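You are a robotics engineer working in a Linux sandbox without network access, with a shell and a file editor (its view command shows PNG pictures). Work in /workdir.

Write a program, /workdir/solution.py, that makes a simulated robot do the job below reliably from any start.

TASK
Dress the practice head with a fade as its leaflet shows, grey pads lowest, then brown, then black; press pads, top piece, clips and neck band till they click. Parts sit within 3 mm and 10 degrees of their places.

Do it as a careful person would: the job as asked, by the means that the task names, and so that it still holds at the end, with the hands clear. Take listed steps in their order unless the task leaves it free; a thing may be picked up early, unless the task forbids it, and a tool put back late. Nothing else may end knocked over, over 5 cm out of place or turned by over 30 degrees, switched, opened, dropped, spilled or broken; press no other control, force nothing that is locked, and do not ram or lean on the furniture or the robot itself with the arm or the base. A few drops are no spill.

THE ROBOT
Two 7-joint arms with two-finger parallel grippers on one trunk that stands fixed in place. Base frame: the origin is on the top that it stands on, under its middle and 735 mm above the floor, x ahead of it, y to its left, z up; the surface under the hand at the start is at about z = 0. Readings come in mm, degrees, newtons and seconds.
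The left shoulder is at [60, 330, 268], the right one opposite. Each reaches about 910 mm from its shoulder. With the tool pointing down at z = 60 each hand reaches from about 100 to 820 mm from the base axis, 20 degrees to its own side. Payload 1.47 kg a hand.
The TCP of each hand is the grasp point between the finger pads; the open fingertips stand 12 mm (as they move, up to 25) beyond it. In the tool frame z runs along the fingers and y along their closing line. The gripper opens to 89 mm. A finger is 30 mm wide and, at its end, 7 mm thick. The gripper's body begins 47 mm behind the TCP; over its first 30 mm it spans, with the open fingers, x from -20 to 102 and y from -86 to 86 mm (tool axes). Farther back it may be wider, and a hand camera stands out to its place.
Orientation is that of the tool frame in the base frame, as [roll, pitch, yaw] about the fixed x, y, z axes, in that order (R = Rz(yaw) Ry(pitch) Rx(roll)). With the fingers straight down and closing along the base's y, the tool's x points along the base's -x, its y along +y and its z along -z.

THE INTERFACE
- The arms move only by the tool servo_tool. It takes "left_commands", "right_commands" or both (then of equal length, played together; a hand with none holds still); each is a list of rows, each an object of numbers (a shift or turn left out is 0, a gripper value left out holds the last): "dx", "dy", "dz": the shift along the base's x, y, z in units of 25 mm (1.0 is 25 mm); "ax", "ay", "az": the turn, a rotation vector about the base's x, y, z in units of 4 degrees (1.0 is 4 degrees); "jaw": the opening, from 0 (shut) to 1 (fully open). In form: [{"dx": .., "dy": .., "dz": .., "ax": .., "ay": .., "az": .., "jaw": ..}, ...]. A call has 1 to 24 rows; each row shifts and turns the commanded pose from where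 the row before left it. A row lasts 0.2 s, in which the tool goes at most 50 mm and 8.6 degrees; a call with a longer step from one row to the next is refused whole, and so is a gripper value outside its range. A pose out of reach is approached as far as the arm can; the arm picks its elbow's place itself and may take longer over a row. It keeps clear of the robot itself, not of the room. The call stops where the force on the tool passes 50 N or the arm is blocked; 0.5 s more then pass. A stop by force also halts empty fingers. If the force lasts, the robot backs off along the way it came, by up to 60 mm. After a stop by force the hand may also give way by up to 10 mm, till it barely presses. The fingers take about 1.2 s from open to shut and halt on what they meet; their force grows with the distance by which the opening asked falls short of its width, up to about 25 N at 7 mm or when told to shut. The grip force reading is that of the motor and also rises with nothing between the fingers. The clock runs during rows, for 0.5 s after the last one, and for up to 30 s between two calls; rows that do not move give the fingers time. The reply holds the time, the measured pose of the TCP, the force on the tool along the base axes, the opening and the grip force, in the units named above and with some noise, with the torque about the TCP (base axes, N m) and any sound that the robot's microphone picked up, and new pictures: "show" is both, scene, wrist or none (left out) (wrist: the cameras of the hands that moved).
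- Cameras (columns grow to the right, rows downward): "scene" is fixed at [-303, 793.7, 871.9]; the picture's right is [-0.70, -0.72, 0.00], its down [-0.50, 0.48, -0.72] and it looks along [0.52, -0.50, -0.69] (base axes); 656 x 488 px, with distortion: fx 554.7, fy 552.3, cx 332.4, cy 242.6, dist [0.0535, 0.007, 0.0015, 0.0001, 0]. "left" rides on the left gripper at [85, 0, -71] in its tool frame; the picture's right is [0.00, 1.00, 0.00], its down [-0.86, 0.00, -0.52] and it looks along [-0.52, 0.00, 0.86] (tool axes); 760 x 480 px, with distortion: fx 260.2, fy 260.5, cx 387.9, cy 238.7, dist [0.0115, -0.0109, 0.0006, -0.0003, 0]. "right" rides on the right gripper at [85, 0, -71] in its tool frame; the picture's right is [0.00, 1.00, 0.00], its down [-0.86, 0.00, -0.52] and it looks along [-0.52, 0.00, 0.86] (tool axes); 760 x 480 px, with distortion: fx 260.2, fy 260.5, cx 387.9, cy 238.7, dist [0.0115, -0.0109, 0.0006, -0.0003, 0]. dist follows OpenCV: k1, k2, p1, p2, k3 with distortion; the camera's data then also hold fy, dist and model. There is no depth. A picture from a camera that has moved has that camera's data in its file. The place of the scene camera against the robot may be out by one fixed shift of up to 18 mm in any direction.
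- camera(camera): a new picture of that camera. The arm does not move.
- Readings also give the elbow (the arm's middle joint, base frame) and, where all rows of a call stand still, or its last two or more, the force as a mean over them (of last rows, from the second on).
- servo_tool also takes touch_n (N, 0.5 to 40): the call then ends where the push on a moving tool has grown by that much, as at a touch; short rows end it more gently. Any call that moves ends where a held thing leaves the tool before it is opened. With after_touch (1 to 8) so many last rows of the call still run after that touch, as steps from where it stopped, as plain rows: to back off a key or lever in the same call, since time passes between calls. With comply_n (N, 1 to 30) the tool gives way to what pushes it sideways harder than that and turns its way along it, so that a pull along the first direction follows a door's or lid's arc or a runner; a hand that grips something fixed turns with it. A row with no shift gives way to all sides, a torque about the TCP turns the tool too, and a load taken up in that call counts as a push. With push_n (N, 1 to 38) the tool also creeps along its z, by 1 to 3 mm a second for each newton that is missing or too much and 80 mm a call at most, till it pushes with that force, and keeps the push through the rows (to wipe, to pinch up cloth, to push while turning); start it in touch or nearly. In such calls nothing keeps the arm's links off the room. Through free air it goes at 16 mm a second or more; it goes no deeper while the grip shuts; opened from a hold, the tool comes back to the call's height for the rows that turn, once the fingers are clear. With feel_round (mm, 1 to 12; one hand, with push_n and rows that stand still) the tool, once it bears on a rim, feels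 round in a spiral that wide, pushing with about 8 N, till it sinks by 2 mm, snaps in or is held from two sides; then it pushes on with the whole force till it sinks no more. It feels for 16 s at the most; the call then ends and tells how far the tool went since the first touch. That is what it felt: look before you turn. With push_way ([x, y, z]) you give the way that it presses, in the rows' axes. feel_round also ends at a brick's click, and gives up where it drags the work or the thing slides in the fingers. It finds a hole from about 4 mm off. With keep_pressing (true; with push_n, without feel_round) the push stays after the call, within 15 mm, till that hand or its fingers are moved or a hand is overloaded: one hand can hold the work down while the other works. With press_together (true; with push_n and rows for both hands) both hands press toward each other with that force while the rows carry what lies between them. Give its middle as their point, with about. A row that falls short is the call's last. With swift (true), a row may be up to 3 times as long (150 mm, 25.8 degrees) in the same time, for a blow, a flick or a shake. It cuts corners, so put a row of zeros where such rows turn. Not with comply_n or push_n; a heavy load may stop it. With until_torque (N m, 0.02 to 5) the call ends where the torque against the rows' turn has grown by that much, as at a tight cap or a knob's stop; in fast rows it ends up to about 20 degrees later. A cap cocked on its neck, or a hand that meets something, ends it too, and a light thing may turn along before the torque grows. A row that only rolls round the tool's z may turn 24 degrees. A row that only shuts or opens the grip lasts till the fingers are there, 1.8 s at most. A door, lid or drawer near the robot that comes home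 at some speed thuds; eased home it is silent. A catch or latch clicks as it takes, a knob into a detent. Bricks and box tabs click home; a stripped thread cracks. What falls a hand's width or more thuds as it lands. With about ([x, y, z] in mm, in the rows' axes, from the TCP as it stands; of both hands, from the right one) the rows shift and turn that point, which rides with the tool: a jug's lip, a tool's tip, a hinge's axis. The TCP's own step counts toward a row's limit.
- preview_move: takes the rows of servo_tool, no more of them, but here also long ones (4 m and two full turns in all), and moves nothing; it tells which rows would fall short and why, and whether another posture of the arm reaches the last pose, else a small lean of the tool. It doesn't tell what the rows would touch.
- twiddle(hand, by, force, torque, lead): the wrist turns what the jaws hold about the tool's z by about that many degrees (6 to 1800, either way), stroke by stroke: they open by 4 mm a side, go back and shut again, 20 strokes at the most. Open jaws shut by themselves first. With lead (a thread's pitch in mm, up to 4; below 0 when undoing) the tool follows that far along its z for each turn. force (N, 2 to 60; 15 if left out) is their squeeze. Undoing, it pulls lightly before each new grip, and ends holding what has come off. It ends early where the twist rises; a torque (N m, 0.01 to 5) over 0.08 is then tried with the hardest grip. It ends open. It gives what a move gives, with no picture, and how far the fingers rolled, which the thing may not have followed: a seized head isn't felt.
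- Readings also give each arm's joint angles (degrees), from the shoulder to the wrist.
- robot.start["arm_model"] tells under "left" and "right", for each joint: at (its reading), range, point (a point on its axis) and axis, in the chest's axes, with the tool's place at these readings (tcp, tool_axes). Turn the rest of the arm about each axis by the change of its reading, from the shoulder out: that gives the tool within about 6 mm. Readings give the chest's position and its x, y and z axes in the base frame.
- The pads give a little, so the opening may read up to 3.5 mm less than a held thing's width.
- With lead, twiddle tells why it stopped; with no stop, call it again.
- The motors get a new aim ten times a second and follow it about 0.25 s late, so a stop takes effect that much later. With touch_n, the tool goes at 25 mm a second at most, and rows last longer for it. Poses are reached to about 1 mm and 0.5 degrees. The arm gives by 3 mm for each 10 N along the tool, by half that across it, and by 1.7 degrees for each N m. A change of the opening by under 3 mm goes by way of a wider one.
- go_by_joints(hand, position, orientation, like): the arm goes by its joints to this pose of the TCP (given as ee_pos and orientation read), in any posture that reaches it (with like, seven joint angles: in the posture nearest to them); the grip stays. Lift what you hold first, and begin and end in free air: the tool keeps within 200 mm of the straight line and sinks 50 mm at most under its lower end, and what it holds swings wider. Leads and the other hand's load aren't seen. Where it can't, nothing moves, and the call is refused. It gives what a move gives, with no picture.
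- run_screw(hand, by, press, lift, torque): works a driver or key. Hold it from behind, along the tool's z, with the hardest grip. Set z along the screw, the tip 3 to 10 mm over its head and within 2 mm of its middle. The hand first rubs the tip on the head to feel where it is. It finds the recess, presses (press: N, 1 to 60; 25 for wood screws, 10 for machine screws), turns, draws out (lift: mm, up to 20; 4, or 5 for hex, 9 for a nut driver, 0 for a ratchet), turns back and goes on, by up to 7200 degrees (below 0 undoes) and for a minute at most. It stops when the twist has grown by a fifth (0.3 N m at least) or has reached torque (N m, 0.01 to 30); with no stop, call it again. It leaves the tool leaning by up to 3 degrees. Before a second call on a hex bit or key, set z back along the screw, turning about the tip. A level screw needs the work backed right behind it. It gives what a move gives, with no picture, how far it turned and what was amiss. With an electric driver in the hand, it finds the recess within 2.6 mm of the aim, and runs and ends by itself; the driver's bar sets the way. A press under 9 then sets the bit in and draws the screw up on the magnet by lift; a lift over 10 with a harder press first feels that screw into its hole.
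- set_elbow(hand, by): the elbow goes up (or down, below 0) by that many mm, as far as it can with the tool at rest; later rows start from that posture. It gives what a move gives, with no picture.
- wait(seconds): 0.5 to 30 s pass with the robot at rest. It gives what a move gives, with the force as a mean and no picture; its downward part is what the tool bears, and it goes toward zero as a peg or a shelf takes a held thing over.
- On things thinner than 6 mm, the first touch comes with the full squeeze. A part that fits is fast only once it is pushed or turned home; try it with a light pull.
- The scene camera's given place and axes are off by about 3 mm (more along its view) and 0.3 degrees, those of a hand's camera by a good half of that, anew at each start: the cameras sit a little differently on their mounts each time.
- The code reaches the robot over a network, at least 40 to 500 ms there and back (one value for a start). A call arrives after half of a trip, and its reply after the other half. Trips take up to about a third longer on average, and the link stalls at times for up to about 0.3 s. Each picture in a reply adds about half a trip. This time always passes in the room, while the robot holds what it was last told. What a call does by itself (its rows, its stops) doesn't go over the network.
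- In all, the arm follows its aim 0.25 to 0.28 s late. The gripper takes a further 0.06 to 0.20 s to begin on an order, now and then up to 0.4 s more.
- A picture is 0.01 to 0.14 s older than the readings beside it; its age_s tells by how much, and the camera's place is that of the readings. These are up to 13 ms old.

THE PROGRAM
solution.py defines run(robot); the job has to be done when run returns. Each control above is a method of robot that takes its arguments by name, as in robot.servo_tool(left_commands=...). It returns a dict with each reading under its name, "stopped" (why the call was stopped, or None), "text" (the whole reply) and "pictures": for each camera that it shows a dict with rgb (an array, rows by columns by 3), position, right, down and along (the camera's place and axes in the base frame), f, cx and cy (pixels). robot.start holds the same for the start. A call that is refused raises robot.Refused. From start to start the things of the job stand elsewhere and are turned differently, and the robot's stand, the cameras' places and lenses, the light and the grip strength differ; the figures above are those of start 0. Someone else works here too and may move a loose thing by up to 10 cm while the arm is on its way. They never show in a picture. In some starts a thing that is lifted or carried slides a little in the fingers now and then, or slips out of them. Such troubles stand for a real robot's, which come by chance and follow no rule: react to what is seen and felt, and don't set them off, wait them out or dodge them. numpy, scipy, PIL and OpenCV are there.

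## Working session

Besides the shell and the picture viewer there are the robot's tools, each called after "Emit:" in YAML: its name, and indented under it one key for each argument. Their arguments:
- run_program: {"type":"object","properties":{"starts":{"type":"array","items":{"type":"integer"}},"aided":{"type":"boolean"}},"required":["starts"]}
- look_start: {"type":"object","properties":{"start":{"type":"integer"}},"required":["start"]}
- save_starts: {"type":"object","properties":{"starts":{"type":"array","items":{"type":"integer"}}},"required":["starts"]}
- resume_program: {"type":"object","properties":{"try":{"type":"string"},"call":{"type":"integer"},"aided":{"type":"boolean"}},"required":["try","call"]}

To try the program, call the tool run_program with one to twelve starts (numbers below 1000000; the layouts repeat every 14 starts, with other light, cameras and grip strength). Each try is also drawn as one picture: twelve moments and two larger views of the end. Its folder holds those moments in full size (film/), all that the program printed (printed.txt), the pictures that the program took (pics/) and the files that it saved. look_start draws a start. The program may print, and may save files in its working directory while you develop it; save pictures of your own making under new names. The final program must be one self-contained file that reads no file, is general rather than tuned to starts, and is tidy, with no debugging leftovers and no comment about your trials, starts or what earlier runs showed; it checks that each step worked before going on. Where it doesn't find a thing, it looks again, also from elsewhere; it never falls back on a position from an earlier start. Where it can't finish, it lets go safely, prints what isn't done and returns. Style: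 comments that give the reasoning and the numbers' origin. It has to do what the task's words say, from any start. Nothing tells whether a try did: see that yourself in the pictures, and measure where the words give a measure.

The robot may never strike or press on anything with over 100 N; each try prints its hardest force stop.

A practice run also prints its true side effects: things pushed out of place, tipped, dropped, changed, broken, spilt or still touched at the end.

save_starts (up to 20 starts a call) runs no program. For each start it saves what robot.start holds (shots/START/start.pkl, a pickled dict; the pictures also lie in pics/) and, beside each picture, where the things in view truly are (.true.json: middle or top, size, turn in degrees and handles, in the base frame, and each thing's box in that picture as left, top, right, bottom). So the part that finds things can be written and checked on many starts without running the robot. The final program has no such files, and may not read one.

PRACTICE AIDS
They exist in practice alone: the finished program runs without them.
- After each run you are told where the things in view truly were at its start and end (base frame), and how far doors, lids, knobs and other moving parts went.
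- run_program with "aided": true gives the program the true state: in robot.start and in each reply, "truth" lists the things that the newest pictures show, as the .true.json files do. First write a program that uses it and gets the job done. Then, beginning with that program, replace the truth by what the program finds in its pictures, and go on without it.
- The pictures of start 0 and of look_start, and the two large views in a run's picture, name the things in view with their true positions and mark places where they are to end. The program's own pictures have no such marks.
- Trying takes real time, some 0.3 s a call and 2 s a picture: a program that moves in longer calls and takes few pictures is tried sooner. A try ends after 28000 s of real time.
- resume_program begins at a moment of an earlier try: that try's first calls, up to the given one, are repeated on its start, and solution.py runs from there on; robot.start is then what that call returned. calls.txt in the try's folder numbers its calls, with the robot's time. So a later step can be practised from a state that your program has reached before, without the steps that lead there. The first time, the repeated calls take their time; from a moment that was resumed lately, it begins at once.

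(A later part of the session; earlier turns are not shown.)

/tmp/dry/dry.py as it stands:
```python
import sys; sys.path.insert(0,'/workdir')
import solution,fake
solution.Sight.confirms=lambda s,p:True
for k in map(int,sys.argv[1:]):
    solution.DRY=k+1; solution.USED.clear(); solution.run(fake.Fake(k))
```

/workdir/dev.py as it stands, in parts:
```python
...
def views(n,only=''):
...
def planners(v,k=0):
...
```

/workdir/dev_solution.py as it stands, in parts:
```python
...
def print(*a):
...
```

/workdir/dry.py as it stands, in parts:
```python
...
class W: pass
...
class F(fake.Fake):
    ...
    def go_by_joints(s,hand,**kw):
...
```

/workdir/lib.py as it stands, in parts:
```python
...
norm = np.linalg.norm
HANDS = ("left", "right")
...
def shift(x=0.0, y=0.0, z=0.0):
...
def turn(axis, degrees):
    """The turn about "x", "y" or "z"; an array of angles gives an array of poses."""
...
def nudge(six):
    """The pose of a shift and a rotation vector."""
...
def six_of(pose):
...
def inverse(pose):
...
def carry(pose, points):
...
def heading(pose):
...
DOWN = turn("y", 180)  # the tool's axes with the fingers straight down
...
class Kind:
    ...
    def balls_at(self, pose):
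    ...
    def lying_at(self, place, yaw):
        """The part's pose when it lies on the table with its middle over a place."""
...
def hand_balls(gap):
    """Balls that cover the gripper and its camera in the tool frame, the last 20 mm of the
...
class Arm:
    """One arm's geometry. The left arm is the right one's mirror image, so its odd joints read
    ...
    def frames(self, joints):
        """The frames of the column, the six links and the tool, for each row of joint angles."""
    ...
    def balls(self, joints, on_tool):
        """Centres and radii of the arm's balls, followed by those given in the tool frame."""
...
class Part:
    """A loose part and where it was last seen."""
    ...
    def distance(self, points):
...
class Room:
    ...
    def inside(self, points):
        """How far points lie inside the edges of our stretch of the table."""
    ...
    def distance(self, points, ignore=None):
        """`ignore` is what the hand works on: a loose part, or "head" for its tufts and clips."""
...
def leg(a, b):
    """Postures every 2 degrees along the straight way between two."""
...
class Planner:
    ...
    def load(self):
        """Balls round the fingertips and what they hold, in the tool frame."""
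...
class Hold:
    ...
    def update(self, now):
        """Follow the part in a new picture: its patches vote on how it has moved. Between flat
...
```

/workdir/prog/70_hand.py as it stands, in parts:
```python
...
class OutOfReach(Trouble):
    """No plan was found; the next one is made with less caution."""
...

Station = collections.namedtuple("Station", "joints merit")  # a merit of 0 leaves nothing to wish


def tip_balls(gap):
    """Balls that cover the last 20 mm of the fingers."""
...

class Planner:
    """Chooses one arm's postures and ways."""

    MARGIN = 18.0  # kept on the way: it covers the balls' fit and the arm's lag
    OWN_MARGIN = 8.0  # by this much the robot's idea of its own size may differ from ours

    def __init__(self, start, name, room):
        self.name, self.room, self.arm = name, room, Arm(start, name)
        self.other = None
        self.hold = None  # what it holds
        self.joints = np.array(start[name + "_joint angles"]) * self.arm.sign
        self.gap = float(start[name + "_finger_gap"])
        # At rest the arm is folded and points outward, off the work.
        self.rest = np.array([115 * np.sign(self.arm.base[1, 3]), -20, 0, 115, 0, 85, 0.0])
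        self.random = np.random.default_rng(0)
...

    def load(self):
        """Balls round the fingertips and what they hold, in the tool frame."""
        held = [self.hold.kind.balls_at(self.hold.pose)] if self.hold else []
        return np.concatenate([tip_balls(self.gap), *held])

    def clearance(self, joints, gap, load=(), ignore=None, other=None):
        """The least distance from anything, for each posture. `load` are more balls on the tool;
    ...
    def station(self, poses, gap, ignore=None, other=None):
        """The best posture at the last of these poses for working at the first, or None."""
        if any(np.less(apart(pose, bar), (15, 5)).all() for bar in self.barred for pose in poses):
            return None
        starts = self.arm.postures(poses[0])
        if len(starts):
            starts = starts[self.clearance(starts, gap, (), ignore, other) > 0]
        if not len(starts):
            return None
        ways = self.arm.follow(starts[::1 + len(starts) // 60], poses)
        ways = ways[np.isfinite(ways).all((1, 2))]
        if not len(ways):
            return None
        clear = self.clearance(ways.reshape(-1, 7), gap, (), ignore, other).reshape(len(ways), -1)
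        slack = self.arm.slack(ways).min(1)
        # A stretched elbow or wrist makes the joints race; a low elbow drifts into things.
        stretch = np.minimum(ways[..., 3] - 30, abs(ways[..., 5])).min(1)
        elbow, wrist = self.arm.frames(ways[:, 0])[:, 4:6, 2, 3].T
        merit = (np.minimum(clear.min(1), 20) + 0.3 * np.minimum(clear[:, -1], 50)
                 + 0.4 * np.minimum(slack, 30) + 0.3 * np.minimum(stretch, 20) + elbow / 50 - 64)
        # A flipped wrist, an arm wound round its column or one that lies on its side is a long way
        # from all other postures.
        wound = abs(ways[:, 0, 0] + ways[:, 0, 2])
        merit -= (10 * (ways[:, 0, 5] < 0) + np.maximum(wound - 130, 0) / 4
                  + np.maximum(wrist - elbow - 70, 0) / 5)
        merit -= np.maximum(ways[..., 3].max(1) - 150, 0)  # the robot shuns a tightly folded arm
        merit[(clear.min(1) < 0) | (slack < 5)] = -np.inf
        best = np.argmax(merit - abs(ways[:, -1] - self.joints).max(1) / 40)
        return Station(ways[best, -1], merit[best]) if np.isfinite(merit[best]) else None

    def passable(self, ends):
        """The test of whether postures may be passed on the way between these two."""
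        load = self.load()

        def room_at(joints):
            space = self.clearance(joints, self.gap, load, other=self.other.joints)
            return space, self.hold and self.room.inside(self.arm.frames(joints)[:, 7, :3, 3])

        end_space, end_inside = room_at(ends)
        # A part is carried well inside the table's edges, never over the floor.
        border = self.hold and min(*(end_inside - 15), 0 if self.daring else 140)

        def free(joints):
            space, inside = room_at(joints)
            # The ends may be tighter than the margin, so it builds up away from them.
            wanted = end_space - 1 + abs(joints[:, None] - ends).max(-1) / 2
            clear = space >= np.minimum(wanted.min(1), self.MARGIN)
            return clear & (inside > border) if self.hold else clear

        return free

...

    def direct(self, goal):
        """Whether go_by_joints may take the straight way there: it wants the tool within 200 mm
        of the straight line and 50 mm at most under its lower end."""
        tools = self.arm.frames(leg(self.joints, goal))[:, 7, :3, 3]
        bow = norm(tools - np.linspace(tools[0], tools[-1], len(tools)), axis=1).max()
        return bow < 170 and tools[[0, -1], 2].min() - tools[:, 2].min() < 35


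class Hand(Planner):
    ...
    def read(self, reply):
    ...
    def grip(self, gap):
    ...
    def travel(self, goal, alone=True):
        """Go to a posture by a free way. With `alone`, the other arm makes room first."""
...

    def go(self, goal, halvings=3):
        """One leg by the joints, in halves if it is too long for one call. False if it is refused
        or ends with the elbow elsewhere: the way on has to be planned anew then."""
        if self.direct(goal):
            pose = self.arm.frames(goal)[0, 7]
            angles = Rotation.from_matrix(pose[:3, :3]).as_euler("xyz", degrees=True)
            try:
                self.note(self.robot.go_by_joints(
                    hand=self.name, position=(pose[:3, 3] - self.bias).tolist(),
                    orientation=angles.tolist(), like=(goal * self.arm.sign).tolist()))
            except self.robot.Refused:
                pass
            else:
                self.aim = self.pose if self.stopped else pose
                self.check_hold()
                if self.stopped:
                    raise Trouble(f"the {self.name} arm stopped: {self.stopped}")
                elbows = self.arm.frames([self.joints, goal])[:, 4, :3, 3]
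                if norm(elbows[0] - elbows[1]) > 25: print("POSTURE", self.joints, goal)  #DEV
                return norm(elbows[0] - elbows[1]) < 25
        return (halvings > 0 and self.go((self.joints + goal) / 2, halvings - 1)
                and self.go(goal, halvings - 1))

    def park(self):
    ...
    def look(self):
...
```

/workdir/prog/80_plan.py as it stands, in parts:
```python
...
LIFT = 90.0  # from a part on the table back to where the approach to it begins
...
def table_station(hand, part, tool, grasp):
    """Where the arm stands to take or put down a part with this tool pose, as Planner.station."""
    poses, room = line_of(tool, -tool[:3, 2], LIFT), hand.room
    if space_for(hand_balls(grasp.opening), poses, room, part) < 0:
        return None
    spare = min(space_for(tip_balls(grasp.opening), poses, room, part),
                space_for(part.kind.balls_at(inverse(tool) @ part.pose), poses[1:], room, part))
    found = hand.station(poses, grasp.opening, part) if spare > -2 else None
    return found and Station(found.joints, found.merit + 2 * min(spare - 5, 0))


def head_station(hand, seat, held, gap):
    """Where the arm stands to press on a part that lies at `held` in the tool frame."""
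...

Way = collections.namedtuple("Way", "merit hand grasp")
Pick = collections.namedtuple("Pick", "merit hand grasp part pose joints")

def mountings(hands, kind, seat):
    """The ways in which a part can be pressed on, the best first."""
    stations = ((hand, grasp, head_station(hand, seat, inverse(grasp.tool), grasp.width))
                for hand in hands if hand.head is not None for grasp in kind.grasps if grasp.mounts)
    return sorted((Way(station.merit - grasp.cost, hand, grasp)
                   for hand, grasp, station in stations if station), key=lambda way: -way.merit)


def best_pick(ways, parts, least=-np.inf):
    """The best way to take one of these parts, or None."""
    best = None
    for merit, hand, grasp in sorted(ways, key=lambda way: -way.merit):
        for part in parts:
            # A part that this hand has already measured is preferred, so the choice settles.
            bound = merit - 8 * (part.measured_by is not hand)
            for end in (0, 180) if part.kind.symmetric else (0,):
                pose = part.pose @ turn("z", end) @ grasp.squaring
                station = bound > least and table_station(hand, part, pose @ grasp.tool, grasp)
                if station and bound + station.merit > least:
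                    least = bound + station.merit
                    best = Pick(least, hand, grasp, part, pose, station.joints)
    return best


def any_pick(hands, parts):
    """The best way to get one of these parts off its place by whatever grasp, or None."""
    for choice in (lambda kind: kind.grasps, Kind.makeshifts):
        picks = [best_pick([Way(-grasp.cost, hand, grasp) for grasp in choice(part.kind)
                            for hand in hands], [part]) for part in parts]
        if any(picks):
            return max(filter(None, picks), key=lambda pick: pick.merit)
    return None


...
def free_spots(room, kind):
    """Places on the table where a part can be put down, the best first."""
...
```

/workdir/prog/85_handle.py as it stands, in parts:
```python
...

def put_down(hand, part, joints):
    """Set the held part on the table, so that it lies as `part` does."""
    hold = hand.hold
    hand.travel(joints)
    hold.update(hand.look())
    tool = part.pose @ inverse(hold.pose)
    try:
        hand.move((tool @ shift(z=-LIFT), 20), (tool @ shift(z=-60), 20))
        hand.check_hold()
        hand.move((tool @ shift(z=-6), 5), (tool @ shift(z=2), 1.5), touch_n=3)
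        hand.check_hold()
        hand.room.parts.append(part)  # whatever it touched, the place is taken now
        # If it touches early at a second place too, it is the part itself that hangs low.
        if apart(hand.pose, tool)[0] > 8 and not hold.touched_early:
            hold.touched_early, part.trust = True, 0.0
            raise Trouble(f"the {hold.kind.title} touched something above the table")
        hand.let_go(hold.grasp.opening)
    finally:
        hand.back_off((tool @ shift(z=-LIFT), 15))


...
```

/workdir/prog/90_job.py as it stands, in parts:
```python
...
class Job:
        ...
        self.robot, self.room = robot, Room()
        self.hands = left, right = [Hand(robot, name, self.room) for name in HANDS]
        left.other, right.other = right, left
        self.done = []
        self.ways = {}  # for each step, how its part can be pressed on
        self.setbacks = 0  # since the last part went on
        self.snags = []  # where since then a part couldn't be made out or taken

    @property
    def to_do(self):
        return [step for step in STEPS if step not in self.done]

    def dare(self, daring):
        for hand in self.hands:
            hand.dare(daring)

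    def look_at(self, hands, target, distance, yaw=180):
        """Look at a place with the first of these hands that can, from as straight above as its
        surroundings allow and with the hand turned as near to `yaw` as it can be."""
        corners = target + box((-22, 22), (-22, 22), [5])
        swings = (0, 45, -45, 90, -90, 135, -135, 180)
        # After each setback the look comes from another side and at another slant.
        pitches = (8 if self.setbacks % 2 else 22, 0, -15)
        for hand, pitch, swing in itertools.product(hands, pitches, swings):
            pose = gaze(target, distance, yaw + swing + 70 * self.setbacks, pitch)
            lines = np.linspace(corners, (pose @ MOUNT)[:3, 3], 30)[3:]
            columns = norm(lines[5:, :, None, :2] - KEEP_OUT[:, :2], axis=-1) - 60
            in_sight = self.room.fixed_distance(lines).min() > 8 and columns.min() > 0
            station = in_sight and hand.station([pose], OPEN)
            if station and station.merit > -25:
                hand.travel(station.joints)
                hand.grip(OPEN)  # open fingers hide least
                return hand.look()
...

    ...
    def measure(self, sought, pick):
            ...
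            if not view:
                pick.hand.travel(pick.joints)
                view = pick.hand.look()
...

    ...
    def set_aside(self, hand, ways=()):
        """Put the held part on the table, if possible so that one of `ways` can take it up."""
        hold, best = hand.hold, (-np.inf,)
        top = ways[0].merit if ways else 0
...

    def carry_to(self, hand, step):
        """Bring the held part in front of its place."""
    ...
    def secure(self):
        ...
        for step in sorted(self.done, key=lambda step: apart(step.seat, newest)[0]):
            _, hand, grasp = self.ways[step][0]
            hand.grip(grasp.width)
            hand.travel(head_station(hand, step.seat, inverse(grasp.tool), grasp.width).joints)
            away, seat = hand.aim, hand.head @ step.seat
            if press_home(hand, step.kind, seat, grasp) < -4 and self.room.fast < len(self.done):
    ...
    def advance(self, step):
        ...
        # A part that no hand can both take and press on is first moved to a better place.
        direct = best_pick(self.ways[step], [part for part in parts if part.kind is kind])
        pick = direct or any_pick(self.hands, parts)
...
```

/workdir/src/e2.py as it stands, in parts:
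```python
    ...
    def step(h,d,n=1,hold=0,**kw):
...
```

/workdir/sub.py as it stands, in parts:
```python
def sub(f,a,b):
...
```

View /workdir/v/a.jpg

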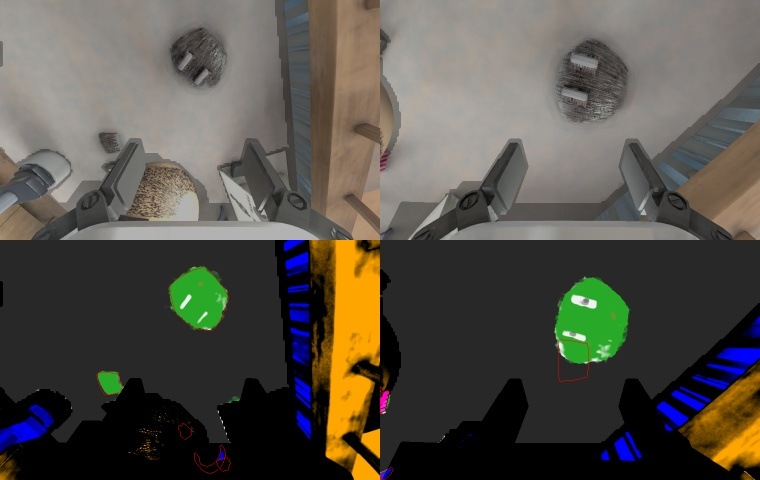

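```bash
cd /workdir && cat > t_carry.py <<'E'
from dev import *
import sys,os
s=pickle.load(open('shots/0/start.pkl','rb')); A={h:Arm(s,h) for h in HANDS}; R=[]
for d in sorted(sum((glob.glob('runs/'+a) for a in sys.argv[1:]),[])):
    if not os.path.exists(d+'/goes.pkl'): continue
    G=pickle.load(open(d+'/goes.pkl','rb')); G=G[0] if isinstance(G,tuple) else G
    cur=[]
    for g in [g for g in G if g['got'] is not None]+[dict(hold=None)]:
        if g['hold']: cur.append(g)
        elif cur:
            P=np.concatenate([A[c['hand']].frames(leg(c['a'],c['got']))[:,7,:3,3] for c in cur])
            R.append((d[5:],cur[0]['hold'],cur[0]['n'],len(cur),sum(c['dt'] for c in cur),P[:,2].max(),norm(np.diff(P,axis=0),axis=1).sum(),norm(P[0]-P[-1]),abs(cur[0]['a']-cur[-1]['got']).max())); cur=[]
X=np.array([r[3:] for r in R]); print(len(R),'legs time maxz len straight dq'); print(np.percentile(X,[10,25,50,75,90,97],axis=0).round(1), X.mean(0))
for r in sorted(R,key=lambda r:-r[6])[:25]: print(*r[:4],np.round(r[4:],1))
E
python3 t_carry.py '018*' '020*' '025*'; grep -h "lost at" runs/01[5-8]*/trace.txt runs/020*/trace.txt runs/025*/trace.txt; cat dry.py
```

```text
86 legs time maxz len straight dq
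[[   1.     2.4  247.8  213.4  190.6   56.6]
 [   1.     3.3  277.5  323.8  256.2   66.7]
 [   2.     5.4  314.9  480.9  330.8  101.2]
 [   4.     8.1  351.4  726.2  392.1  140.6]
 [   5.     9.9  391.6  967.8  492.2  192.2]
 [   6.    12.7  502.7 1170.5  608.2  219. ]] [  2.72   6.04 319.44 565.99 334.85 112.79]
025_start21 band 423 10 [  25.2  682.5 1604.3  260.7  199.1]
025_start23 brown 222 4 [  11.1  458.1 1443.   382.7  123.8]
025_start25 grey 113 4 [   9.7  389.5 1215.1  617.7  129.2]
025_start21 grey 97 6 [  14.8  275.1 1134.1  288.9  199. ]
025_start21 orange 375 6 [  14.1  356.9 1120.1  510.1  164.3]
020_start12 black 270 5 [   9.8  352.5 1078.1  360.   144.2]
025_start23 grey 116 4 [   8.8  485.2 1054.9  546.2  114. ]
025_start27 brown 196 5 [   9.3  388.7 1029.8  561.    81. ]
025_start27 black 305 3 [  8.2 360.4 969.4 419.7 111.6]
020_start12 grey 125 4 [  9.  403.7 966.2 600.4 138. ]
020_start10 grey 86 2 [  5.4 313.9 949.2 625.8  93.3]
025_start27 black 273 5 [ 11.2 317.1 900.5 371.  243.4]
025_start27 brown 134 4 [  8.6 393.7 890.3 498.4 128.1]
025_start25 grey 39 6 [  9.4 259.3 880.3 359.3 103.3]
025_start27 grey 39 6 [ 10.7 324.6 864.8 339.6 159.9]
025_start21 brown 209 4 [  8.2 364.2 858.6 350.1 132.4]
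025_start21 brown 184 5 [ 11.6 245.5 852.9 374.8 131.9]
025_start21 grey 33 3 [  6.1 339.3 836.8 419.8  66.2]
025_start23 band 463 1 [  3.1 540.7 811.9 720.3  56.6]
025_start27 top 352 2 [  4.9 524.1 810.5 221.1 115.9]
025_start21 black 293 4 [  8.4 351.9 744.  293.3 135.8]
025_start23 black 341 4 [  9.  297.4 727.1 392.7 159. ]
025_start23 grey 74 4 [  8.  311.2 723.5 359.6 168.1]
020_start10 grey 104 3 [  5.6 350.5 715.8 486.1 127.9]
020_start10 brown 191 3 [  5.6 345.  694.5 414.7  94.9]
  lost at [499.1 423.8 229.1] 0.0 t 95.0
  lost at [548.6  25.4 125.8] 0.1 t 417.7
  lost at [ 380.8 -355.2  168.3] 0.0 t 840.1
  lost at [430.  160.3 541.9] 0.0 t 852.9
  lost at [443.6  -8.2 341. ] 0.0 t 562.7
"""kinematic dry run: python dry.py slipprob shuffle k..."""
import sys,os,pickle,time,numpy as np
sys.path.insert(0,'/workdir'); os.makedirs('/tmp/dry/%d'%os.getpid(),exist_ok=True); os.chdir('/tmp/dry/%d'%os.getpid())
import dev_solution as S, fake, dev
from dev_solution import shift,turn,carry,inverse,norm,Part,KINDS,OVERTURNED,apart
H=pickle.load(open('/workdir/heads.pkl','rb')); LF=pickle.load(open('/workdir/leaflets.pkl','rb'))
class W: pass
def free(p):
    r=S.Room(); r.head,r.leaflet=W.head,W.leaf; c=p.pieces.reshape(-1,3)[::5]
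    return r.fixed_distance(c).min()>3 and r.inside(c).min()>10 and all(q.distance(c).min()>3 for q in W.parts) and (norm(abs(c[:,:2])-[60,330],axis=1)>75).all()
class F(fake.Fake):
    def camera(s,camera):
        T=s.arm[camera].frames(s.q[camera])[0,7]@S.MOUNT; P=dict(s.start['pictures'][camera]); P.update(position=T[:3,3],right=T[:3,0],down=T[:3,1],along=T[:3,2]); W.pics+=1
        return {'pictures':{camera:P}}
    def servo_tool(s,**kw):
        try: r=super().servo_tool(**kw); r['text']=''
        except AssertionError: r=s.reply('out of reach'); W.log.append('OUT OF REACH')
        return r
    def go_by_joints(s,hand,**kw):
        r=super().go_by_joints(hand,**kw); h=W.job.hands[hand=='right']
        if h.hold and W.rng.random()<W.slip:
            K=[k for k in [*KINDS.values(),*OVERTURNED] if k.name==h.hold.kind.name]; k=K[W.rng.integers(len(K))]; a=W.rng.random(); at=a*h.pose[:3,3]+(1-a)*np.array(kw['position'])
            for i in range(999):
                p=Part(k,k.lying_at(at+W.rng.normal(0,30+3*i,3),W.rng.uniform(0,360)))
                if free(p) and norm(p.place[:2]-W.head[:2,3])>100: break
            W.parts.append(p); r['text']=r['stopped']='the held thing left the tool'; s.gap[hand]=0; W.log.append('drop %s %s'%(S.kname(k),carry(inverse(W.head),p.place)[:2].round()))
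        return r
class Sight:
    def __init__(s,view,room): s.view=view; s.open=S.table_in(view,room)
    def vis(s,p):
        m=s.view.shadow(p.pieces)>0; u=s.view.project(p.place); return m.sum()>60 and (m&s.open).sum()>.75*m.sum() and 15<u[0]<745 and 15<u[1]<465
    def shows(s,p): return not s.vis(p) or any(norm(q.place-p.place)<15 for q in W.parts)
    def confirms(s,p,w): W.parts=[q for q in W.parts if norm(q.place-p.place)>1]; return True
    def parts(s):
        out=[]
        for q in W.parts:
            if s.vis(q): p=Part(q.kind,q.pose,1.2-norm(q.place-s.view.place)/2000); p.overlap=p.fit=p.lead=.8; out.append(p)
        return out
S.Sight=Sight; S.spot_head=lambda v:W.head if len(v)>2 or W.k%14 not in(1,9) else None; S.spot_leaflet=lambda v,h:W.leaf; S.measure_head=lambda v,h:(h,np.eye(4),.9)
S.Hold.update=lambda s,v:None; S.dev_error=lambda *a:''; S.st=lambda *a:0
def keep(s,hand,view,reply): view.tag=''; W.job=s.job; return view
S.Recorder.keep=keep
_c=S.Hand.close_on
def close_on(s,g): W.robot.width=g.width; return _c(s,g)
S.Hand.close_on=close_on
_p=S.put_down
def put_down(h,p,j): _p(h,p,j); W.parts.append(Part(p.kind,p.pose)); W.relay+=1
S.put_down=put_down
def push_to(h,goal,n,l):
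    h.move((goal,3))
    if not h.hold or h.hold.kind.name not in('brown','black'): h.room.listen({'text':'heard: snap'})
    return 6
S.push_to=push_to
S._print=lambda *a,file=None: print(*a,file=file) if file else W.log.append(' '.join(map(str,a)))
for k in map(int,sys.argv[3:]):
    W.k=k; W.rng=np.random.default_rng(k); W.slip=float(sys.argv[1]); W.head=shift(*H[k%14][0][:2,3]); W.leaf=LF[k%14]; W.log=[]; W.pics=W.relay=0
    T=[dev.truth_part(t) for t in H[k%14][1] if t['name'] in dev.NAMES]; W.parts=[Part(KINDS[p.kind.name],p.pose) for p in T]
    if int(sys.argv[2]): W.parts=[]
    for kind in sorted([s.kind for s in S.STEPS],key=lambda k:k.name!='top'):
        while sum(p.kind is kind for p in W.parts)<sum(s.kind is kind for s in S.STEPS):
            j=W.rng.integers(14); c=[t['centre'] for t in H[j][1] if dev.NAMES.get(t['name'])==kind.name]
            if not c: continue
            at=c[W.rng.integers(len(c))]+(W.head[:3,3]-H[j][0][:3,3])+W.rng.normal(0,30,3); p=Part(kind,kind.lying_at(at,W.rng.uniform(0,360)))
            if free(p) and all(norm(q.place-p.place)>68 for q in W.parts) and norm(at[:2]-W.head[:2,3])>108 and at[0]>20: W.parts.append(p)
    W.robot=F(k%14); t=time.time(); open('trace.txt','w'); S.run(W.robot); os.system('cp trace.txt /tmp/dry/t%d.txt'%k)
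    pickle.dump((W.head,W.leaf,[(S.kname(p.kind),p.pose) for p in W.parts]),open('/tmp/dry/w%d.pkl'%k,'wb'))
    L=[x for i,x in enumerate(W.log) if x not in W.log[:i] and 'slipped' not in x and not x.startswith('Not put')]
    print(k,'cpu %.0f calls %d pics %d relays %d'%(time.time()-t,W.robot.n,W.pics,W.relay),' | '.join(L)[-700:],flush=True)
```

```bash
cd /workdir && python3 - <<'E'
from dev import *
s=pickle.load(open('shots/0/start.pkl','rb')); A={h:Arm(s,h) for h in HANDS}
np.set_printoptions(precision=0)
for d,n in [('025_start21',423),('025_start23',222),('025_start27',352),('025_start23',463),('025_start21',97),('025_start25',280)]:
    G=pickle.load(open('runs/'+d+'/goes.pkl','rb'))[0]; i=[k for k,g in enumerate(G) if g['n']>=n][0]; print(d,n,G[i]['hand'],G[i]['hold'],G[i]['a'],A[G[i]['hand']].frames(G[i]['a'])[0,7,:3,3])
    while i<len(G) and G[i]['hold']:
        g=G[i]; print('    ',g['b'],A[g['hand']].frames(g['b'])[0,7,:3,3],'REFUSED' if g['got'] is None else round(g['dt'],1)); i+=1
E
cat fake.py
```

```text
025_start21 423 right band [-103.   52.  110.  137.  -42.   84. -140.] [ 383. -355.  168.]
     [ -98.   22.   96.  119.  -22.   86. -123.] [ 424. -412.  209.] 5.4
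     [ -93.   -8.   82.  100.   -2.   89. -107.] [ 492. -415.  330.] REFUSED
     [ -95.    8.   89.  109.  -13.   88. -114.] [ 456. -425.  260.] 1.9
     [ -93.   -8.   82.  100.   -2.   89. -107.] [ 492. -415.  330.] 1.5
     [  9. -28.  18. 115.  49.  19. -82.] [500. -59. 638.] REFUSED
     [-44. -20.  51. 108.  26.  54. -97.] [ 576. -172.  437.] 2.5
     [  9. -28.  18. 115.  49.  19. -82.] [500. -59. 638.] 2.3
     [114. -43. -47. 130.  96. -49. -54.] [470. -85. 390.] REFUSED
     [ 62. -35. -15. 122.  72. -15. -68.] [ 486. -121.  655.] 2.9
     [114. -43. -47. 130.  96. -49. -54.] [470. -85. 390.] REFUSED
     [ 88. -39. -31. 127.  81. -33. -58.] [ 504. -120.  548.] 2.1
     [114. -43. -47. 130.  96. -49. -54.] [470. -85. 390.] 1.7
     [133. -50. -53. 116. 165. -71. -64.] [199. -75. 351.] 2.4
     [ 95. -14. -17. 139. 150. -66.   7.] [ 224. -155.  220.] 2.5
025_start23 222 right brown [ 55.  30.  21.  96. -29.  75. -36.] [289. 142. 120.]
     [ 93.   6. -31.  89. -13.  49. -20.] [367. 227. 460.] 5.5
     [ 73.   5. -68. 114. -37.  86. -26.] [ 473. -435.  276.] 1.5
     [ 110.   54. -103.  141.   45.   91.  -28.] [ 318. -240.  122.] REFUSED
     [ 90.  29. -84. 128.   4.  89. -27.] [ 341. -338.  160.] 2.5
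     [ 110.   54. -103.  141.   45.   91.  -28.] [ 318. -240.  122.] 1.6
025_start27 352 left top [-106.  -75.   70.  147.   84.   86.   95.] [436. 209. 147.]
     [-54. -35.  20. 108.  38.  83. 114.] [455. 284. 522.] 2.3
     [ -7.  41. -35.  57.   4. 112. 141.] [502.  45. 278.] 2.6
025_start23 463 right band [-96. -42.  62. 141.  37.  79. -14.] [ 343. -450.  167.]
     [-39.  -7.  88.  85.   3.  50.   3.] [430. 160. 541.] 3.1
025_start21 97 right grey [ 60.  11.  10. 129. -41.  62. -45.] [306.   5. 104.]
     [ 62.  -4. -27. 134. -70.  24.  15.] [512. -48. 224.] 3.3
     [  65.  -19.  -65.  140. -100.  -14.   74.] [ 526. -184.  276.] REFUSED
     [ 61. -11. -43. 137. -85.   4.  45.] [ 542. -115.  266.] 2.1
     [  65.  -19.  -65.  140. -100.  -14.   74.] [ 526. -184.  276.] 1.7
     [  52.  -27. -117.  146. -114.  -30.  101.] [ 402. -522.  148.] 3.2
     [  64.  -43. -130.  163. -142.  -56.  155.] [ 257. -256.  216.] REFUSED
     [  59.  -35. -124.  154. -127.  -43.  127.] [ 350. -369.  158.] 2.9
     [  64.  -43. -130.  163. -142.  -56.  155.] [ 257. -256.  216.] 1.6
025_start25 280 right black [ 49. -32. -45. 156. 152. -52. 115.] [ 225. -372.  128.]
     [ 60. -28. -42. 146. 103. -10.  65.] [ 510. -268.  240.] 2.6
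     [ 71. -24. -38. 136.  55.  32.  15.] [444.  -8. 341.] REFUSED
     [ 65. -25. -39. 141.  78.  12.  41.] [ 521. -122.  314.] REFUSED
     [ 62. -26. -40. 144.  90.   1.  54.] [ 529. -196.  281.] 2.1
     [ 65. -25. -39. 141.  78.  12.  41.] [ 521. -122.  314.] 1.3
     [ 71. -24. -38. 136.  55.  32.  15.] [444.  -8. 341.] 2.3
"""kinematic stand-in robot for dry runs"""
import pickle,numpy as np,json,glob
from scipy.spatial.transform import Rotation as Rot
import lib
class Fake:
    class Refused(Exception): pass
    def __init__(s,k):
        s.start=pickle.load(open(f'/workdir/shots/{k}/start.pkl','rb')); s.truth=pickle.load(open('/workdir/heads.pkl','rb'))[k][1]; s.start['truth']=s.truth
        s.arm={h:lib.Arm(s.start,h) for h in lib.HANDS}; s.q={h:np.array(s.start[h+'_joint angles'])*s.arm[h].sign for h in lib.HANDS}; s.gap={h:88 for h in lib.HANDS}; s.t=0; s.n=0
    def reply(s,text=''):
        r={'stopped':None,'text':text,'time':s.t}; s.n+=1
        for h in lib.HANDS:
            T=s.arm[h].frames(s.q[h])[0,7]
            r.update({h+'_ee_pos':T[:3,3].tolist(),h+'_orientation':Rot.from_matrix(T[:3,:3]).as_euler('xyz',degrees=True).tolist(),h+'_joint angles':(s.q[h]*s.arm[h].sign).tolist(),h+'_ft_force':[0,0,0],h+'_finger_gap':s.gap[h]})
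        return r
    def go_by_joints(s,hand,position,orientation,like):
        q=np.array(like)*s.arm[hand].sign; s.t+=1.2+abs(q-s.q[hand]).max()/55; s.q[hand]=q; return s.reply()
    def servo_tool(s,left_commands=None,right_commands=None,**kw):
        h='left' if left_commands else 'right'; rows=left_commands or right_commands; T=s.arm[h].frames(s.q[h])[0,7]
        assert len(rows)<=24
        for r in rows:
            T=T.copy(); T[:3,3]+=[25*r.get(k,0) for k in('dx','dy','dz')]; T[:3,:3]=Rot.from_rotvec([4*r.get(k,0) for k in('ax','ay','az')],degrees=True).as_matrix()@T[:3,:3]
            q=s.arm[h].follow(s.q[h],[T,T])[0,-1]; assert np.isfinite(q).all(); s.q[h]=q; s.t+=.2
            if 'jaw' in r: s.gap[h]=max(r['jaw']*89,s.width if r['jaw']==0 else 0)
        s.t+=.6; return s.reply('heard: snap' if 'touch_n' in kw else '')
    width=30
    def wait(s,seconds): return s.reply()
    def camera(s,camera): return {'pictures':{camera:s.start['pictures'][camera]},'truth':s.truth}
```

```bash
cd /workdir && cp -r prog prog_025 && cat sub.py && python3 - <<'E'
from sub import sub
F='prog/70_hand.py'
sub(F,'''Station = collections.namedtuple("Station", "joints merit")  # a merit of 0 leaves nothing to wish
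''','''# The best posture for some work and its merit, then all that will do and theirs. A merit of 0
# leaves nothing to wish.
Station = collections.namedtuple("Station", "joints merit choices merits")
''')
sub(F,'''class Planner:
''','''def peril(places):
    """The merit that it costs to carry a part through these places. The higher it would fall
    from, the farther it would bounce and roll: off the table, or in behind the leaflet."""
    heights = np.asarray(places)[:, 2]
    return norm(np.diff(places, axis=0), axis=1) @ (heights[1:] * heights[:-1]) / 2e6


def low_paths(room, first, last, balls, part):
    """Paths of the tool between two poses, straight or bowed and turning either way round, each
    as low as the balls on the tool allow. The least perilous come first."""
    way, yaw, paths = (last - first)[:3, 3], heading(last @ inverse(first)), []
    side = np.cross(way, [0, 0, 1]) / (norm(way[:2]) + 1)
    levels = np.arange(min(first[2, 3], last[2, 3]), 420, 15)
    for bow, spin in itertools.product(range(-225, 226, 75), (yaw % 360, yaw % 360 - 360)):
        count = int(max(np.hypot(norm(way), 2.3 * bow) / 45, abs(spin) / 22)) + 3
        shares = np.linspace(0, 1, count)[:, None]
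        tilt = six_of(turn("z", -spin) @ last @ inverse(first))
        path = turn("z", spin * shares[:, 0]) @ [nudge(six) for six in shares * tilt] @ first
        path[:, :3, 3] = first[:3, 3] + shares * way + np.sin(np.pi * shares) * bow * side
        between = path[1:-1]
        between[:, 2, 3] = 0
        centres = np.array([carry(pose, balls[:, :3]) for pose in between])
        space = room.distance(centres + levels[:, None, None, None] * [0, 0, 1], part) - balls[:, 3]
        between[:, 2, 3] = np.where(space.min(2) < 28, levels[:, None] + 15, levels[0]).max(0)
        steps = abs(shares - shares.T) * count
        for slope in (70, 25):  # mm from one pose to the next; the arm may need the gentler rise
            between[:, 2, 3] = (path[:, 2, 3] - slope * steps).max(1)[1:-1]
            paths.append(path.copy())
    return sorted(paths, key=lambda path: peril(path[:, :3, 3]) + len(path) / 10)


class Planner:
''')
sub(F,'''        return Station(ways[best, -1], merit[best]) if np.isfinite(merit[best]) else None
''','''        found = Station(ways[best, -1], merit[best], ways[:, -1], merit)
        return found if np.isfinite(found.merit) else None

    def haul(self, first, last, gap, load, part=None, least=-np.inf):
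        """The best way to carry a part low from one station to another: its merit, with those of
        the stations, and its postures. None if there is none with more merit than `least`."""
        ends, best = self.arm.frames([first.joints, last.joints])[:, 7], None
        border = min(*(self.room.inside(ends[:, :3, 3]) - 15), self.BORDER)
        for path in low_paths(self.room, *ends, np.r_[hand_balls(gap), load], part):
            ways, merits = first.choices[:, None], first.merits - peril(path[:, :3, 3])
            merits[:] -= 1e3 * (self.room.inside(path[:, :3, 3]).min() < border)
            # From pose to pose, each posture that reaches it continues the best way that ends
            # near it.
            for index, pose in enumerate(path[1:], 2):
                hopeful = merits + last.merits.max() > max(least + 2, -200)
                if not hopeful.any():
                    break
                ways, merits = ways[hopeful], merits[hopeful]
                postures = self.arm.postures(pose) if index < len(path) else last.choices
                steps = abs(postures[:, None] - ways[:, -1]).max(-1)
                postures, steps = postures[steps.min(1) < 45], steps[steps.min(1) < 45]
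                totals = np.where(steps < 45, merits - (steps / 35) ** 2, -np.inf)
                ways = np.concatenate([ways[totals.argmax(1)], postures[:, None]], 1)
                merits = totals.max(1)
                if len(postures) and index < len(path):
                    clear = self.clearance(postures, gap, load, part)
                    merits -= (np.maximum(self.MARGIN - clear, 0) / 3 + 1e3 * (clear < 8)
                               + np.maximum(postures[:, 3] - 150, 0) / 5)
            else:
                pass
        return best
''')
E
git status 2>/dev/null | head -1; python3 - <<'E'
from dev import *
v=list(views('25.25','^246_').values())[0]; room,H=planners(v); h=H[1]
T=shift(300,-300,110)@DOWN
t=time.time()
for i in range(20): P=h.arm.postures(T)
print(len(P),(time.time()-t)/20); t=time.time()
for i in range(20): c=h.clearance(P,40,h.load())
print((time.time()-t)/20); t=time.time()
for i in range(20): c=h.clearance(P[:20],40,h.load())
print((time.time()-t)/20)
print(P[::6].round())
E
```

```text
def sub(f,a,b):
    s=open(f).read(); assert a in s,(f,a); open(f,'w').write(s.replace(a,b,1))
250 0.00038459300994873045
0.018143391609191893
0.0017870306968688966
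[[-163.   38.  169.  170.   -9.   48. -166.]
 [-147.   42.  150.  169.  -25.   51. -154.]
 [-132.   50.  133.  168.  -41.   59. -142.]
 [-117.   66.  120.  166.  -55.   73. -130.]
 [-102.   93.  113.  163.  -69.  100. -118.]
 [  81.   72. -108.  152. -114.  -82.  -72.]
 [  88.   51. -107.  150. -124.  -65.  -60.]
 [  93.   37. -107.  147. -135.  -55.  -48.]
 [  98.   27. -107.  146. -145.  -49.  -36.]
 [ 104.   18. -108.  144. -155.  -45.  -24.]
 [ 113.   11. -113.  143. -164.  -42.  -12.]
 [-108.    8.  119.  143.  170.  -42.   20.]
 [ -93.   15.  110.  143.  160.  -43.   32.]
 [ -86.   22.  107.  145.  150.  -46.   44.]
 [ -81.   32.  107.  146.  140.  -51.   56.]
 [ -76.   43.  107.  149.  130.  -59.   68.]
 [ -71.   60.  107.  151.  119.  -72.   80.]
 [ 107.  115. -114.  162.   75.  121.  126.]
 [ 124.   78. -116.  164.   62.   85.  138.]
 [ 138.   57. -126.  167.   48.   65.  150.]
 [ 153.   46. -141.  169.   34.   55.  162.]
 [  14.  -38.   -8.  170.   -7.   48. -168.]
 [  30.  -41.  -27.  170.  -23.   51. -156.]
 [  46.  -48.  -44.  168.  -38.   57. -144.]
 [  60.  -62.  -58.  166.  -53.   70. -132.]
 [  75.  -87.  -66.  164.  -67.   94. -120.]
 [ -99.  -72.   72.  152. -114.  -82.  -72.]
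 [ -92.  -51.   73.  150. -124.  -65.  -60.]
 [ -87.  -37.   73.  147. -135.  -55.  -48.]
 [ -82.  -27.   73.  146. -145.  -49.  -36.]
 [ -76.  -18.   72.  144. -155.  -45.  -24.]
 [ -67.  -11.   67.  143. -164.  -42.  -12.]
 [  72.   -8.  -61.  143.  170.  -42.   20.]
 [  87.  -15.  -70.  143.  160.  -43.   32.]
 [  94.  -22.  -73.  145.  150.  -46.   44.]
 [  99.  -32.  -73.  146.  140.  -51.   56.]
 [ 104.  -43.  -73.  149.  130.  -59.   68.]
 [ 109.  -60.  -73.  151.  119.  -72.   80.]
 [ -70. -107.   67.  162.   73.  113.  128.]
 [ -54.  -74.   63.  165.   60.   81.  140.]
 [ -39.  -55.   52.  167.   46.   63.  152.]
 [ -24.  -44.   36.  169.   31.   54.  164.]]
```

```bash
cd /workdir && python3 - <<'E'
from sub import sub
F='prog/70_hand.py'
s=open(F).read(); a=s.index('    def haul('); b=s.index('    def passable(')
s=s[:a]+'''    def track(self, path, first, last, clearance):
        """The best postures along a path of the tool between two stations, as a Haul, or None.
        From pose to pose, each posture continues the best of the ways that end near it."""
        ways, merits = first.choices[:, None], first.merits
        for postures in [*map(self.arm.postures, path[1:-1]), last.choices]:
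            steps = abs(postures[:, None] - ways[:, -1]).max(-1)
            totals = np.where(steps < 45, merits - (steps / 35) ** 2, -np.inf)
            reached = np.isfinite(totals).any(1)
            if not reached.any():
                return None
            ways = np.concatenate([ways[totals.argmax(1)], postures[:, None]], 1)[reached]
            if postures is last.choices:
                gains = last.merits[reached]
            else:
                clear, folded = clearance(ways[:, -1]), np.maximum(ways[:, -1, 3] - 150, 0)
                gains = np.where(clear > 4, np.minimum(clear - self.MARGIN, 0) - folded, -np.inf) / 4
            merits = totals.max(1)[reached] + gains
        way = ways[merits.argmax()]
        clear = clearance(np.concatenate([leg(a, b) for a, b in zip(way, way[1:])]))
        return Haul(merits.max(), list(way)) if clear.min() > min(*clear[[0, -1]] - 3, 12) else None

    def haul(self, first, last, gap, load, part=None, least=-np.inf):
        """The best way to carry a part low from one station to another, or None if there is none
        with more merit than `least`. The stations' merits count toward that."""
        ends, best = self.arm.frames([first.joints, last.joints])[:, 7], None
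        border = min(*(self.room.inside(ends[:, :3, 3]) - 15), self.BORDER)
        clearance = functools.partial(self.clearance, gap=gap, load=load, ignore=part)
        for path in low_paths(self.room, *ends, np.r_[hand_balls(gap), load], part):
            places = path[:, :3, 3]
            if (first.merit + last.merit - peril(places) > least + 5
                    and self.room.inside(places).min() > border):
                found = self.track(path, first, last, clearance)
                if found and found.merit > least:
                    best, least = found, found.merit
        return best

'''+s[b:]
open(F,'w').write(s)
sub(F,'''"joints merit choices merits")
''','''"joints merit choices merits")
Haul = collections.namedtuple("Haul", "merit postures")
''')
sub(F,'''    OWN_MARGIN = 8.0  # by this much the robot's idea of its own size may differ from ours
''','''    OWN_MARGIN = 8.0  # by this much the robot's idea of its own size may differ from ours
    BORDER = 140.0  # a part is carried this far inside the table's edges, never over the floor
''')
sub(F,'''        # A part is carried well inside the table's edges, never over the floor.
        border = self.hold and min(*(end_inside - 15), 0 if self.daring else 140)
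''','''        border = self.hold and min(*(end_inside - 15), 0 if self.daring else self.BORDER)
''')
sub(F,'''    def direct(self, goal):''','''    def straightened(self, postures):
        """The stops of a haul: postures are left out where going straight is about as safe."""
        def risk(passed):
            return peril(self.arm.frames(passed)[:, 7, :3, 3])

        free, stops = self.passable(np.array([postures[0], postures[-1]])), []
        while len(postures) > 1:
            far = len(postures) - 1
            while far > 1:
                straight = leg(postures[0], postures[far])
                if risk(straight) < 1.1 * risk(postures[:far + 1]) + 0.2 and free(straight).all():
                    break
                far -= 1
            postures = postures[far:]
            stops.append(postures[0])
        return stops

    def direct(self, goal):''')
sub(F,'''    def go(self, goal, halvings=3):''','''    def bring(self, station):
        """Carry the held part to a station: low over the table if the arm can, else by any way."""
        self.other.park()
        for _ in range(3):
            haul = self.haul(self.here, station, self.gap, self.load())
            print("  haul", haul and (round(haul.merit), round(station.merit), len(haul.postures)))  #DEV
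            if not haul:
                break
            if all(self.go(stop) for stop in self.straightened(haul.postures)):
                return
        self.travel(station.joints)

    def go(self, goal, halvings=3):''')
sub(F,'''    def load(self):''','''    @property
    def here(self):
        return Station(self.joints, 0.0, self.joints[None], np.zeros(1))

    def load(self):''')
F='prog/80_plan.py'
sub(F,'''    return found and Station(found.joints, found.merit + 2 * min(spare - 5, 0))
''','''    tight = 2 * max(5 - spare, 0)
    return found and found._replace(merit=found.merit - tight, merits=found.merits - tight)
''')
sub(F,'''Way = collections.namedtuple("Way", "merit hand grasp")''','''Way = collections.namedtuple("Way", "merit hand grasp goal", defaults=[None])''')
sub(F,'''Way(station.merit - grasp.cost, hand, grasp)''','''Way(station.merit - grasp.cost, hand, grasp, station)''')
s=open(F).read(); a=s.index('def best_pick('); b=s.index('def any_pick(')
s=s[:a]+'''def picks(ways, parts):
    """The ways to take one of these parts, the best first. Each is worked out only when none that
    is already known can be better."""
    def bound(way, part):
        # A part that this hand has already measured is preferred, so the choice settles.
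        merit = way.merit - 8 * (part.measured_by is not way.hand)
        goal = way.hand.arm.frames(way.goal.joints)[0, 7, :3, 3] if way.goal else part.place
        return merit, peril([part.place + [0, 0, LIFT], goal])

    known = []
    for way, part in sorted(itertools.product(ways, parts), key=lambda pair: -np.subtract(*bound(*pair))):
        merit, risk = bound(way, part)
        while known and known[-1].merit >= merit - risk:
            yield known.pop()
        for end in (0, 180) if part.kind.symmetric else (0,):
            pose = part.pose @ turn("z", end) @ way.grasp.squaring
            if station := table_station(way.hand, part, pose @ way.grasp.tool, way.grasp):
                known.append(Pick(merit - risk + station.merit, risk, *way[1:], part, pose, station))
        known.sort(key=lambda pick: pick.merit)
    yield from known[::-1]


def direct_pick(ways, parts):
    """The best way to take one of these parts and carry it low to its place, or None."""
    best = None
    for pick in itertools.islice(picks(ways, parts), 10):
        least = best.merit if best else -np.inf
        if pick.merit < least + 3:
            break
        rest, grasp = pick.merit + pick.risk - pick.station.merit - pick.goal.merit, pick.grasp
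        load = np.r_[tip_balls(grasp.width), pick.part.kind.balls_at(inverse(grasp.tool))]
        if haul := pick.hand.haul(pick.station, pick.goal, grasp.width, load, pick.part, least - rest):
            best = pick._replace(merit=rest + haul.merit,
                                 station=pick.station._replace(joints=haul.postures[0]))
    return best


'''+s[b:]
open(F,'w').write(s)
sub(F,'''"merit hand grasp part pose joints")''','''"merit risk hand grasp goal part pose station")''')
sub(F,'''        picks = [best_pick([Way(-grasp.cost, hand, grasp) for grasp in choice(part.kind)
                            for hand in hands], [part]) for part in parts]
        if any(picks):
            return max(filter(None, picks), key=lambda pick: pick.merit)
''','''        found = [next(picks([Way(-grasp.cost, hand, grasp) for grasp in choice(part.kind)
                             for hand in hands], [part]), None) for part in parts]
        if any(found):
            return max(filter(None, found), key=lambda pick: pick.merit)
''')
F='prog/85_handle.py'
sub(F,'hand.travel(pick.joints)','hand.travel(pick.station.joints)')
sub(F,'''def put_down(hand, part, joints):''','''def put_down(hand, part, station):''')
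sub(F,'''    hand.travel(joints)
    hold.update''','''    hand.bring(station)
    hold.update''')
F='prog/90_job.py'
sub(F,'pick.hand.travel(pick.joints)','pick.hand.travel(pick.station.joints)')
s=open(F).read(); a=s.index('        hold, best = hand.hold, (-np.inf,)'); b=s.index('    def carry_to(')
s=s[:a]+'''        hold, options = hand.hold, []
        for spot in itertools.islice(free_spots(self.room, hold.kind), 16):
            for yaw in range(0, 360, 45):
                part = Part(hold.kind, hold.kind.lying_at(spot, yaw), trust=1.0)
                if station := table_station(hand, part, part.pose @ inverse(hold.pose), hold.grasp):
                    again = next(picks(ways, [part]), None)
                    merit = again.merit - ways[0].merit if again else -100 * bool(ways)
                    merit -= peril([hand.pose[:3, 3], spot + [0, 0, LIFT]])
                    options.append((station.merit + merit, part, station))
            options.sort(key=lambda option: -option[0])
            if len(options) > 3 and options[3][0] > -30:
                break
        if not options:
            raise OutOfReach(f"there is no room to put down the {hold.kind.title}")
        low = (option for option in options[:12]
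               if hand.haul(hand.here, option[2], hand.gap, hand.load(), least=option[2].merit - 25))
        best = next(low, options[0])
        print("  aside", best[0].round(), options[0][0].round(), six_of(best[1].pose))  #DEV
        put_down(hand, *best[1:])

'''+s[b:]
open(F,'w').write(s)
sub(F,'''            hand.travel(station.joints)
            hand.hold.update(hand.look())''','''            hand.bring(station)
            hand.hold.update(hand.look())''')
sub(F,'''            _, hand, grasp = self.ways[step][0]
            hand.grip(grasp.width)
            hand.travel(head_station(hand, step.seat, inverse(grasp.tool), grasp.width).joints)
''','''            _, hand, grasp, station = self.ways[step][0]
            hand.grip(grasp.width)
            hand.travel(station.joints)
''')
sub(F,'direct = best_pick(self.ways[step]','direct = direct_pick(self.ways[step]')
# dry-run statistics
s=open('dry.py').read()
s=s.replace("r=super().go_by_joints(hand,**kw); h=W.job.hands[hand=='right']","q0=s.q[hand]; r=super().go_by_joints(hand,**kw); h=W.job.hands[hand=='right']\n        if h.hold: P=h.arm.frames(S.leg(q0,s.q[hand]))[:,7,:3,3]; W.car.append((norm(np.diff(P,axis=0),axis=1).sum(),norm(np.diff(P,axis=0),axis=1)@P[1:,2]**2/2e6,P[:,2].max()))")
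s=s.replace("W.log=[];","W.log=[]; W.car=[];")
s=s.replace("' | '.join(L)[-700:]","'legs %d len %.0f peril %.0f maxz %.0f'%(len(W.car),*np.sum(W.car,0)[:2],np.max(W.car,0)[2]),' | '.join(L)[-700:]")
open('dry.py','w').write(s)
E
export OMP_NUM_THREADS=1; (python3 dry.py 0 0 0 1 2 3 4 5 6 > /tmp/d1.txt 2>&1 & python3 dry.py 0 0 7 8 9 10 11 12 13 > /tmp/d2.txt 2>&1; wait); cat /tmp/d1.txt /tmp/d2.txt; sh build.sh; (timeout 400 python3 dry.py 0 0 0 7 > /tmp/d1.txt 2>&1 & timeout 400 python3 dry.py 0 0 9 11 > /tmp/d2.txt 2>&1; wait); cat /tmp/d1.txt /tmp/d2.txt
```

```text
0 cpu 21 calls 302 pics 76 relays 1 legs 37 len 9770 peril 325 maxz 475 The head is dressed.
1 cpu 18 calls 305 pics 82 relays 3 legs 30 len 8055 peril 192 maxz 374 The head is dressed.
2 cpu 24 calls 330 pics 81 relays 2 legs 40 len 8375 peril 246 maxz 414 The head is dressed.
3 cpu 20 calls 308 pics 77 relays 1 legs 27 len 6235 peril 213 maxz 436 The head is dressed.
4 cpu 45 calls 369 pics 89 relays 4 legs 41 len 8906 peril 292 maxz 444 The head is dressed.
5 cpu 44 calls 309 pics 76 relays 1 legs 33 len 9538 peril 397 maxz 468 The head is dressed.
6 cpu 23 calls 314 pics 73 relays 0 legs 32 len 8086 peril 331 maxz 458 The head is dressed.
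7 cpu 27 calls 337 pics 84 relays 3 legs 34 len 10005 peril 375 maxz 515 Setback: the right arm found no way. | The head is dressed.
8 cpu 33 calls 348 pics 85 relays 3 legs 36 len 7823 peril 231 maxz 374 The head is dressed.
9 cpu 31 calls 383 pics 90 relays 4 legs 47 len 10269 peril 326 maxz 501 The head is dressed.
10 cpu 32 calls 339 pics 85 relays 3 legs 36 len 9334 peril 312 maxz 378 The head is dressed.
11 cpu 35 calls 325 pics 85 relays 3 legs 38 len 10289 peril 419 maxz 481 The head is dressed.
12 cpu 49 calls 320 pics 81 relays 2 legs 33 len 6933 peril 221 maxz 449 The head is dressed.
13 cpu 31 calls 335 pics 81 relays 2 legs 37 len 9080 peril 302 maxz 427 The head is dressed.
0 cpu 124 calls 325 pics 80 relays 2 legs 40 len 6240 peril 126 maxz 315 The head is dressed.
7 cpu 75 calls 334 pics 80 relays 2 legs 52 len 6313 peril 119 maxz 325 The head is dressed.
9 cpu 72 calls 373 pics 86 relays 3 legs 46 len 5910 peril 121 maxz 358 The head is dressed.
11 cpu 74 calls 321 pics 81 relays 2 legs 39 len 6133 peril 131 maxz 316 The head is dressed.
```

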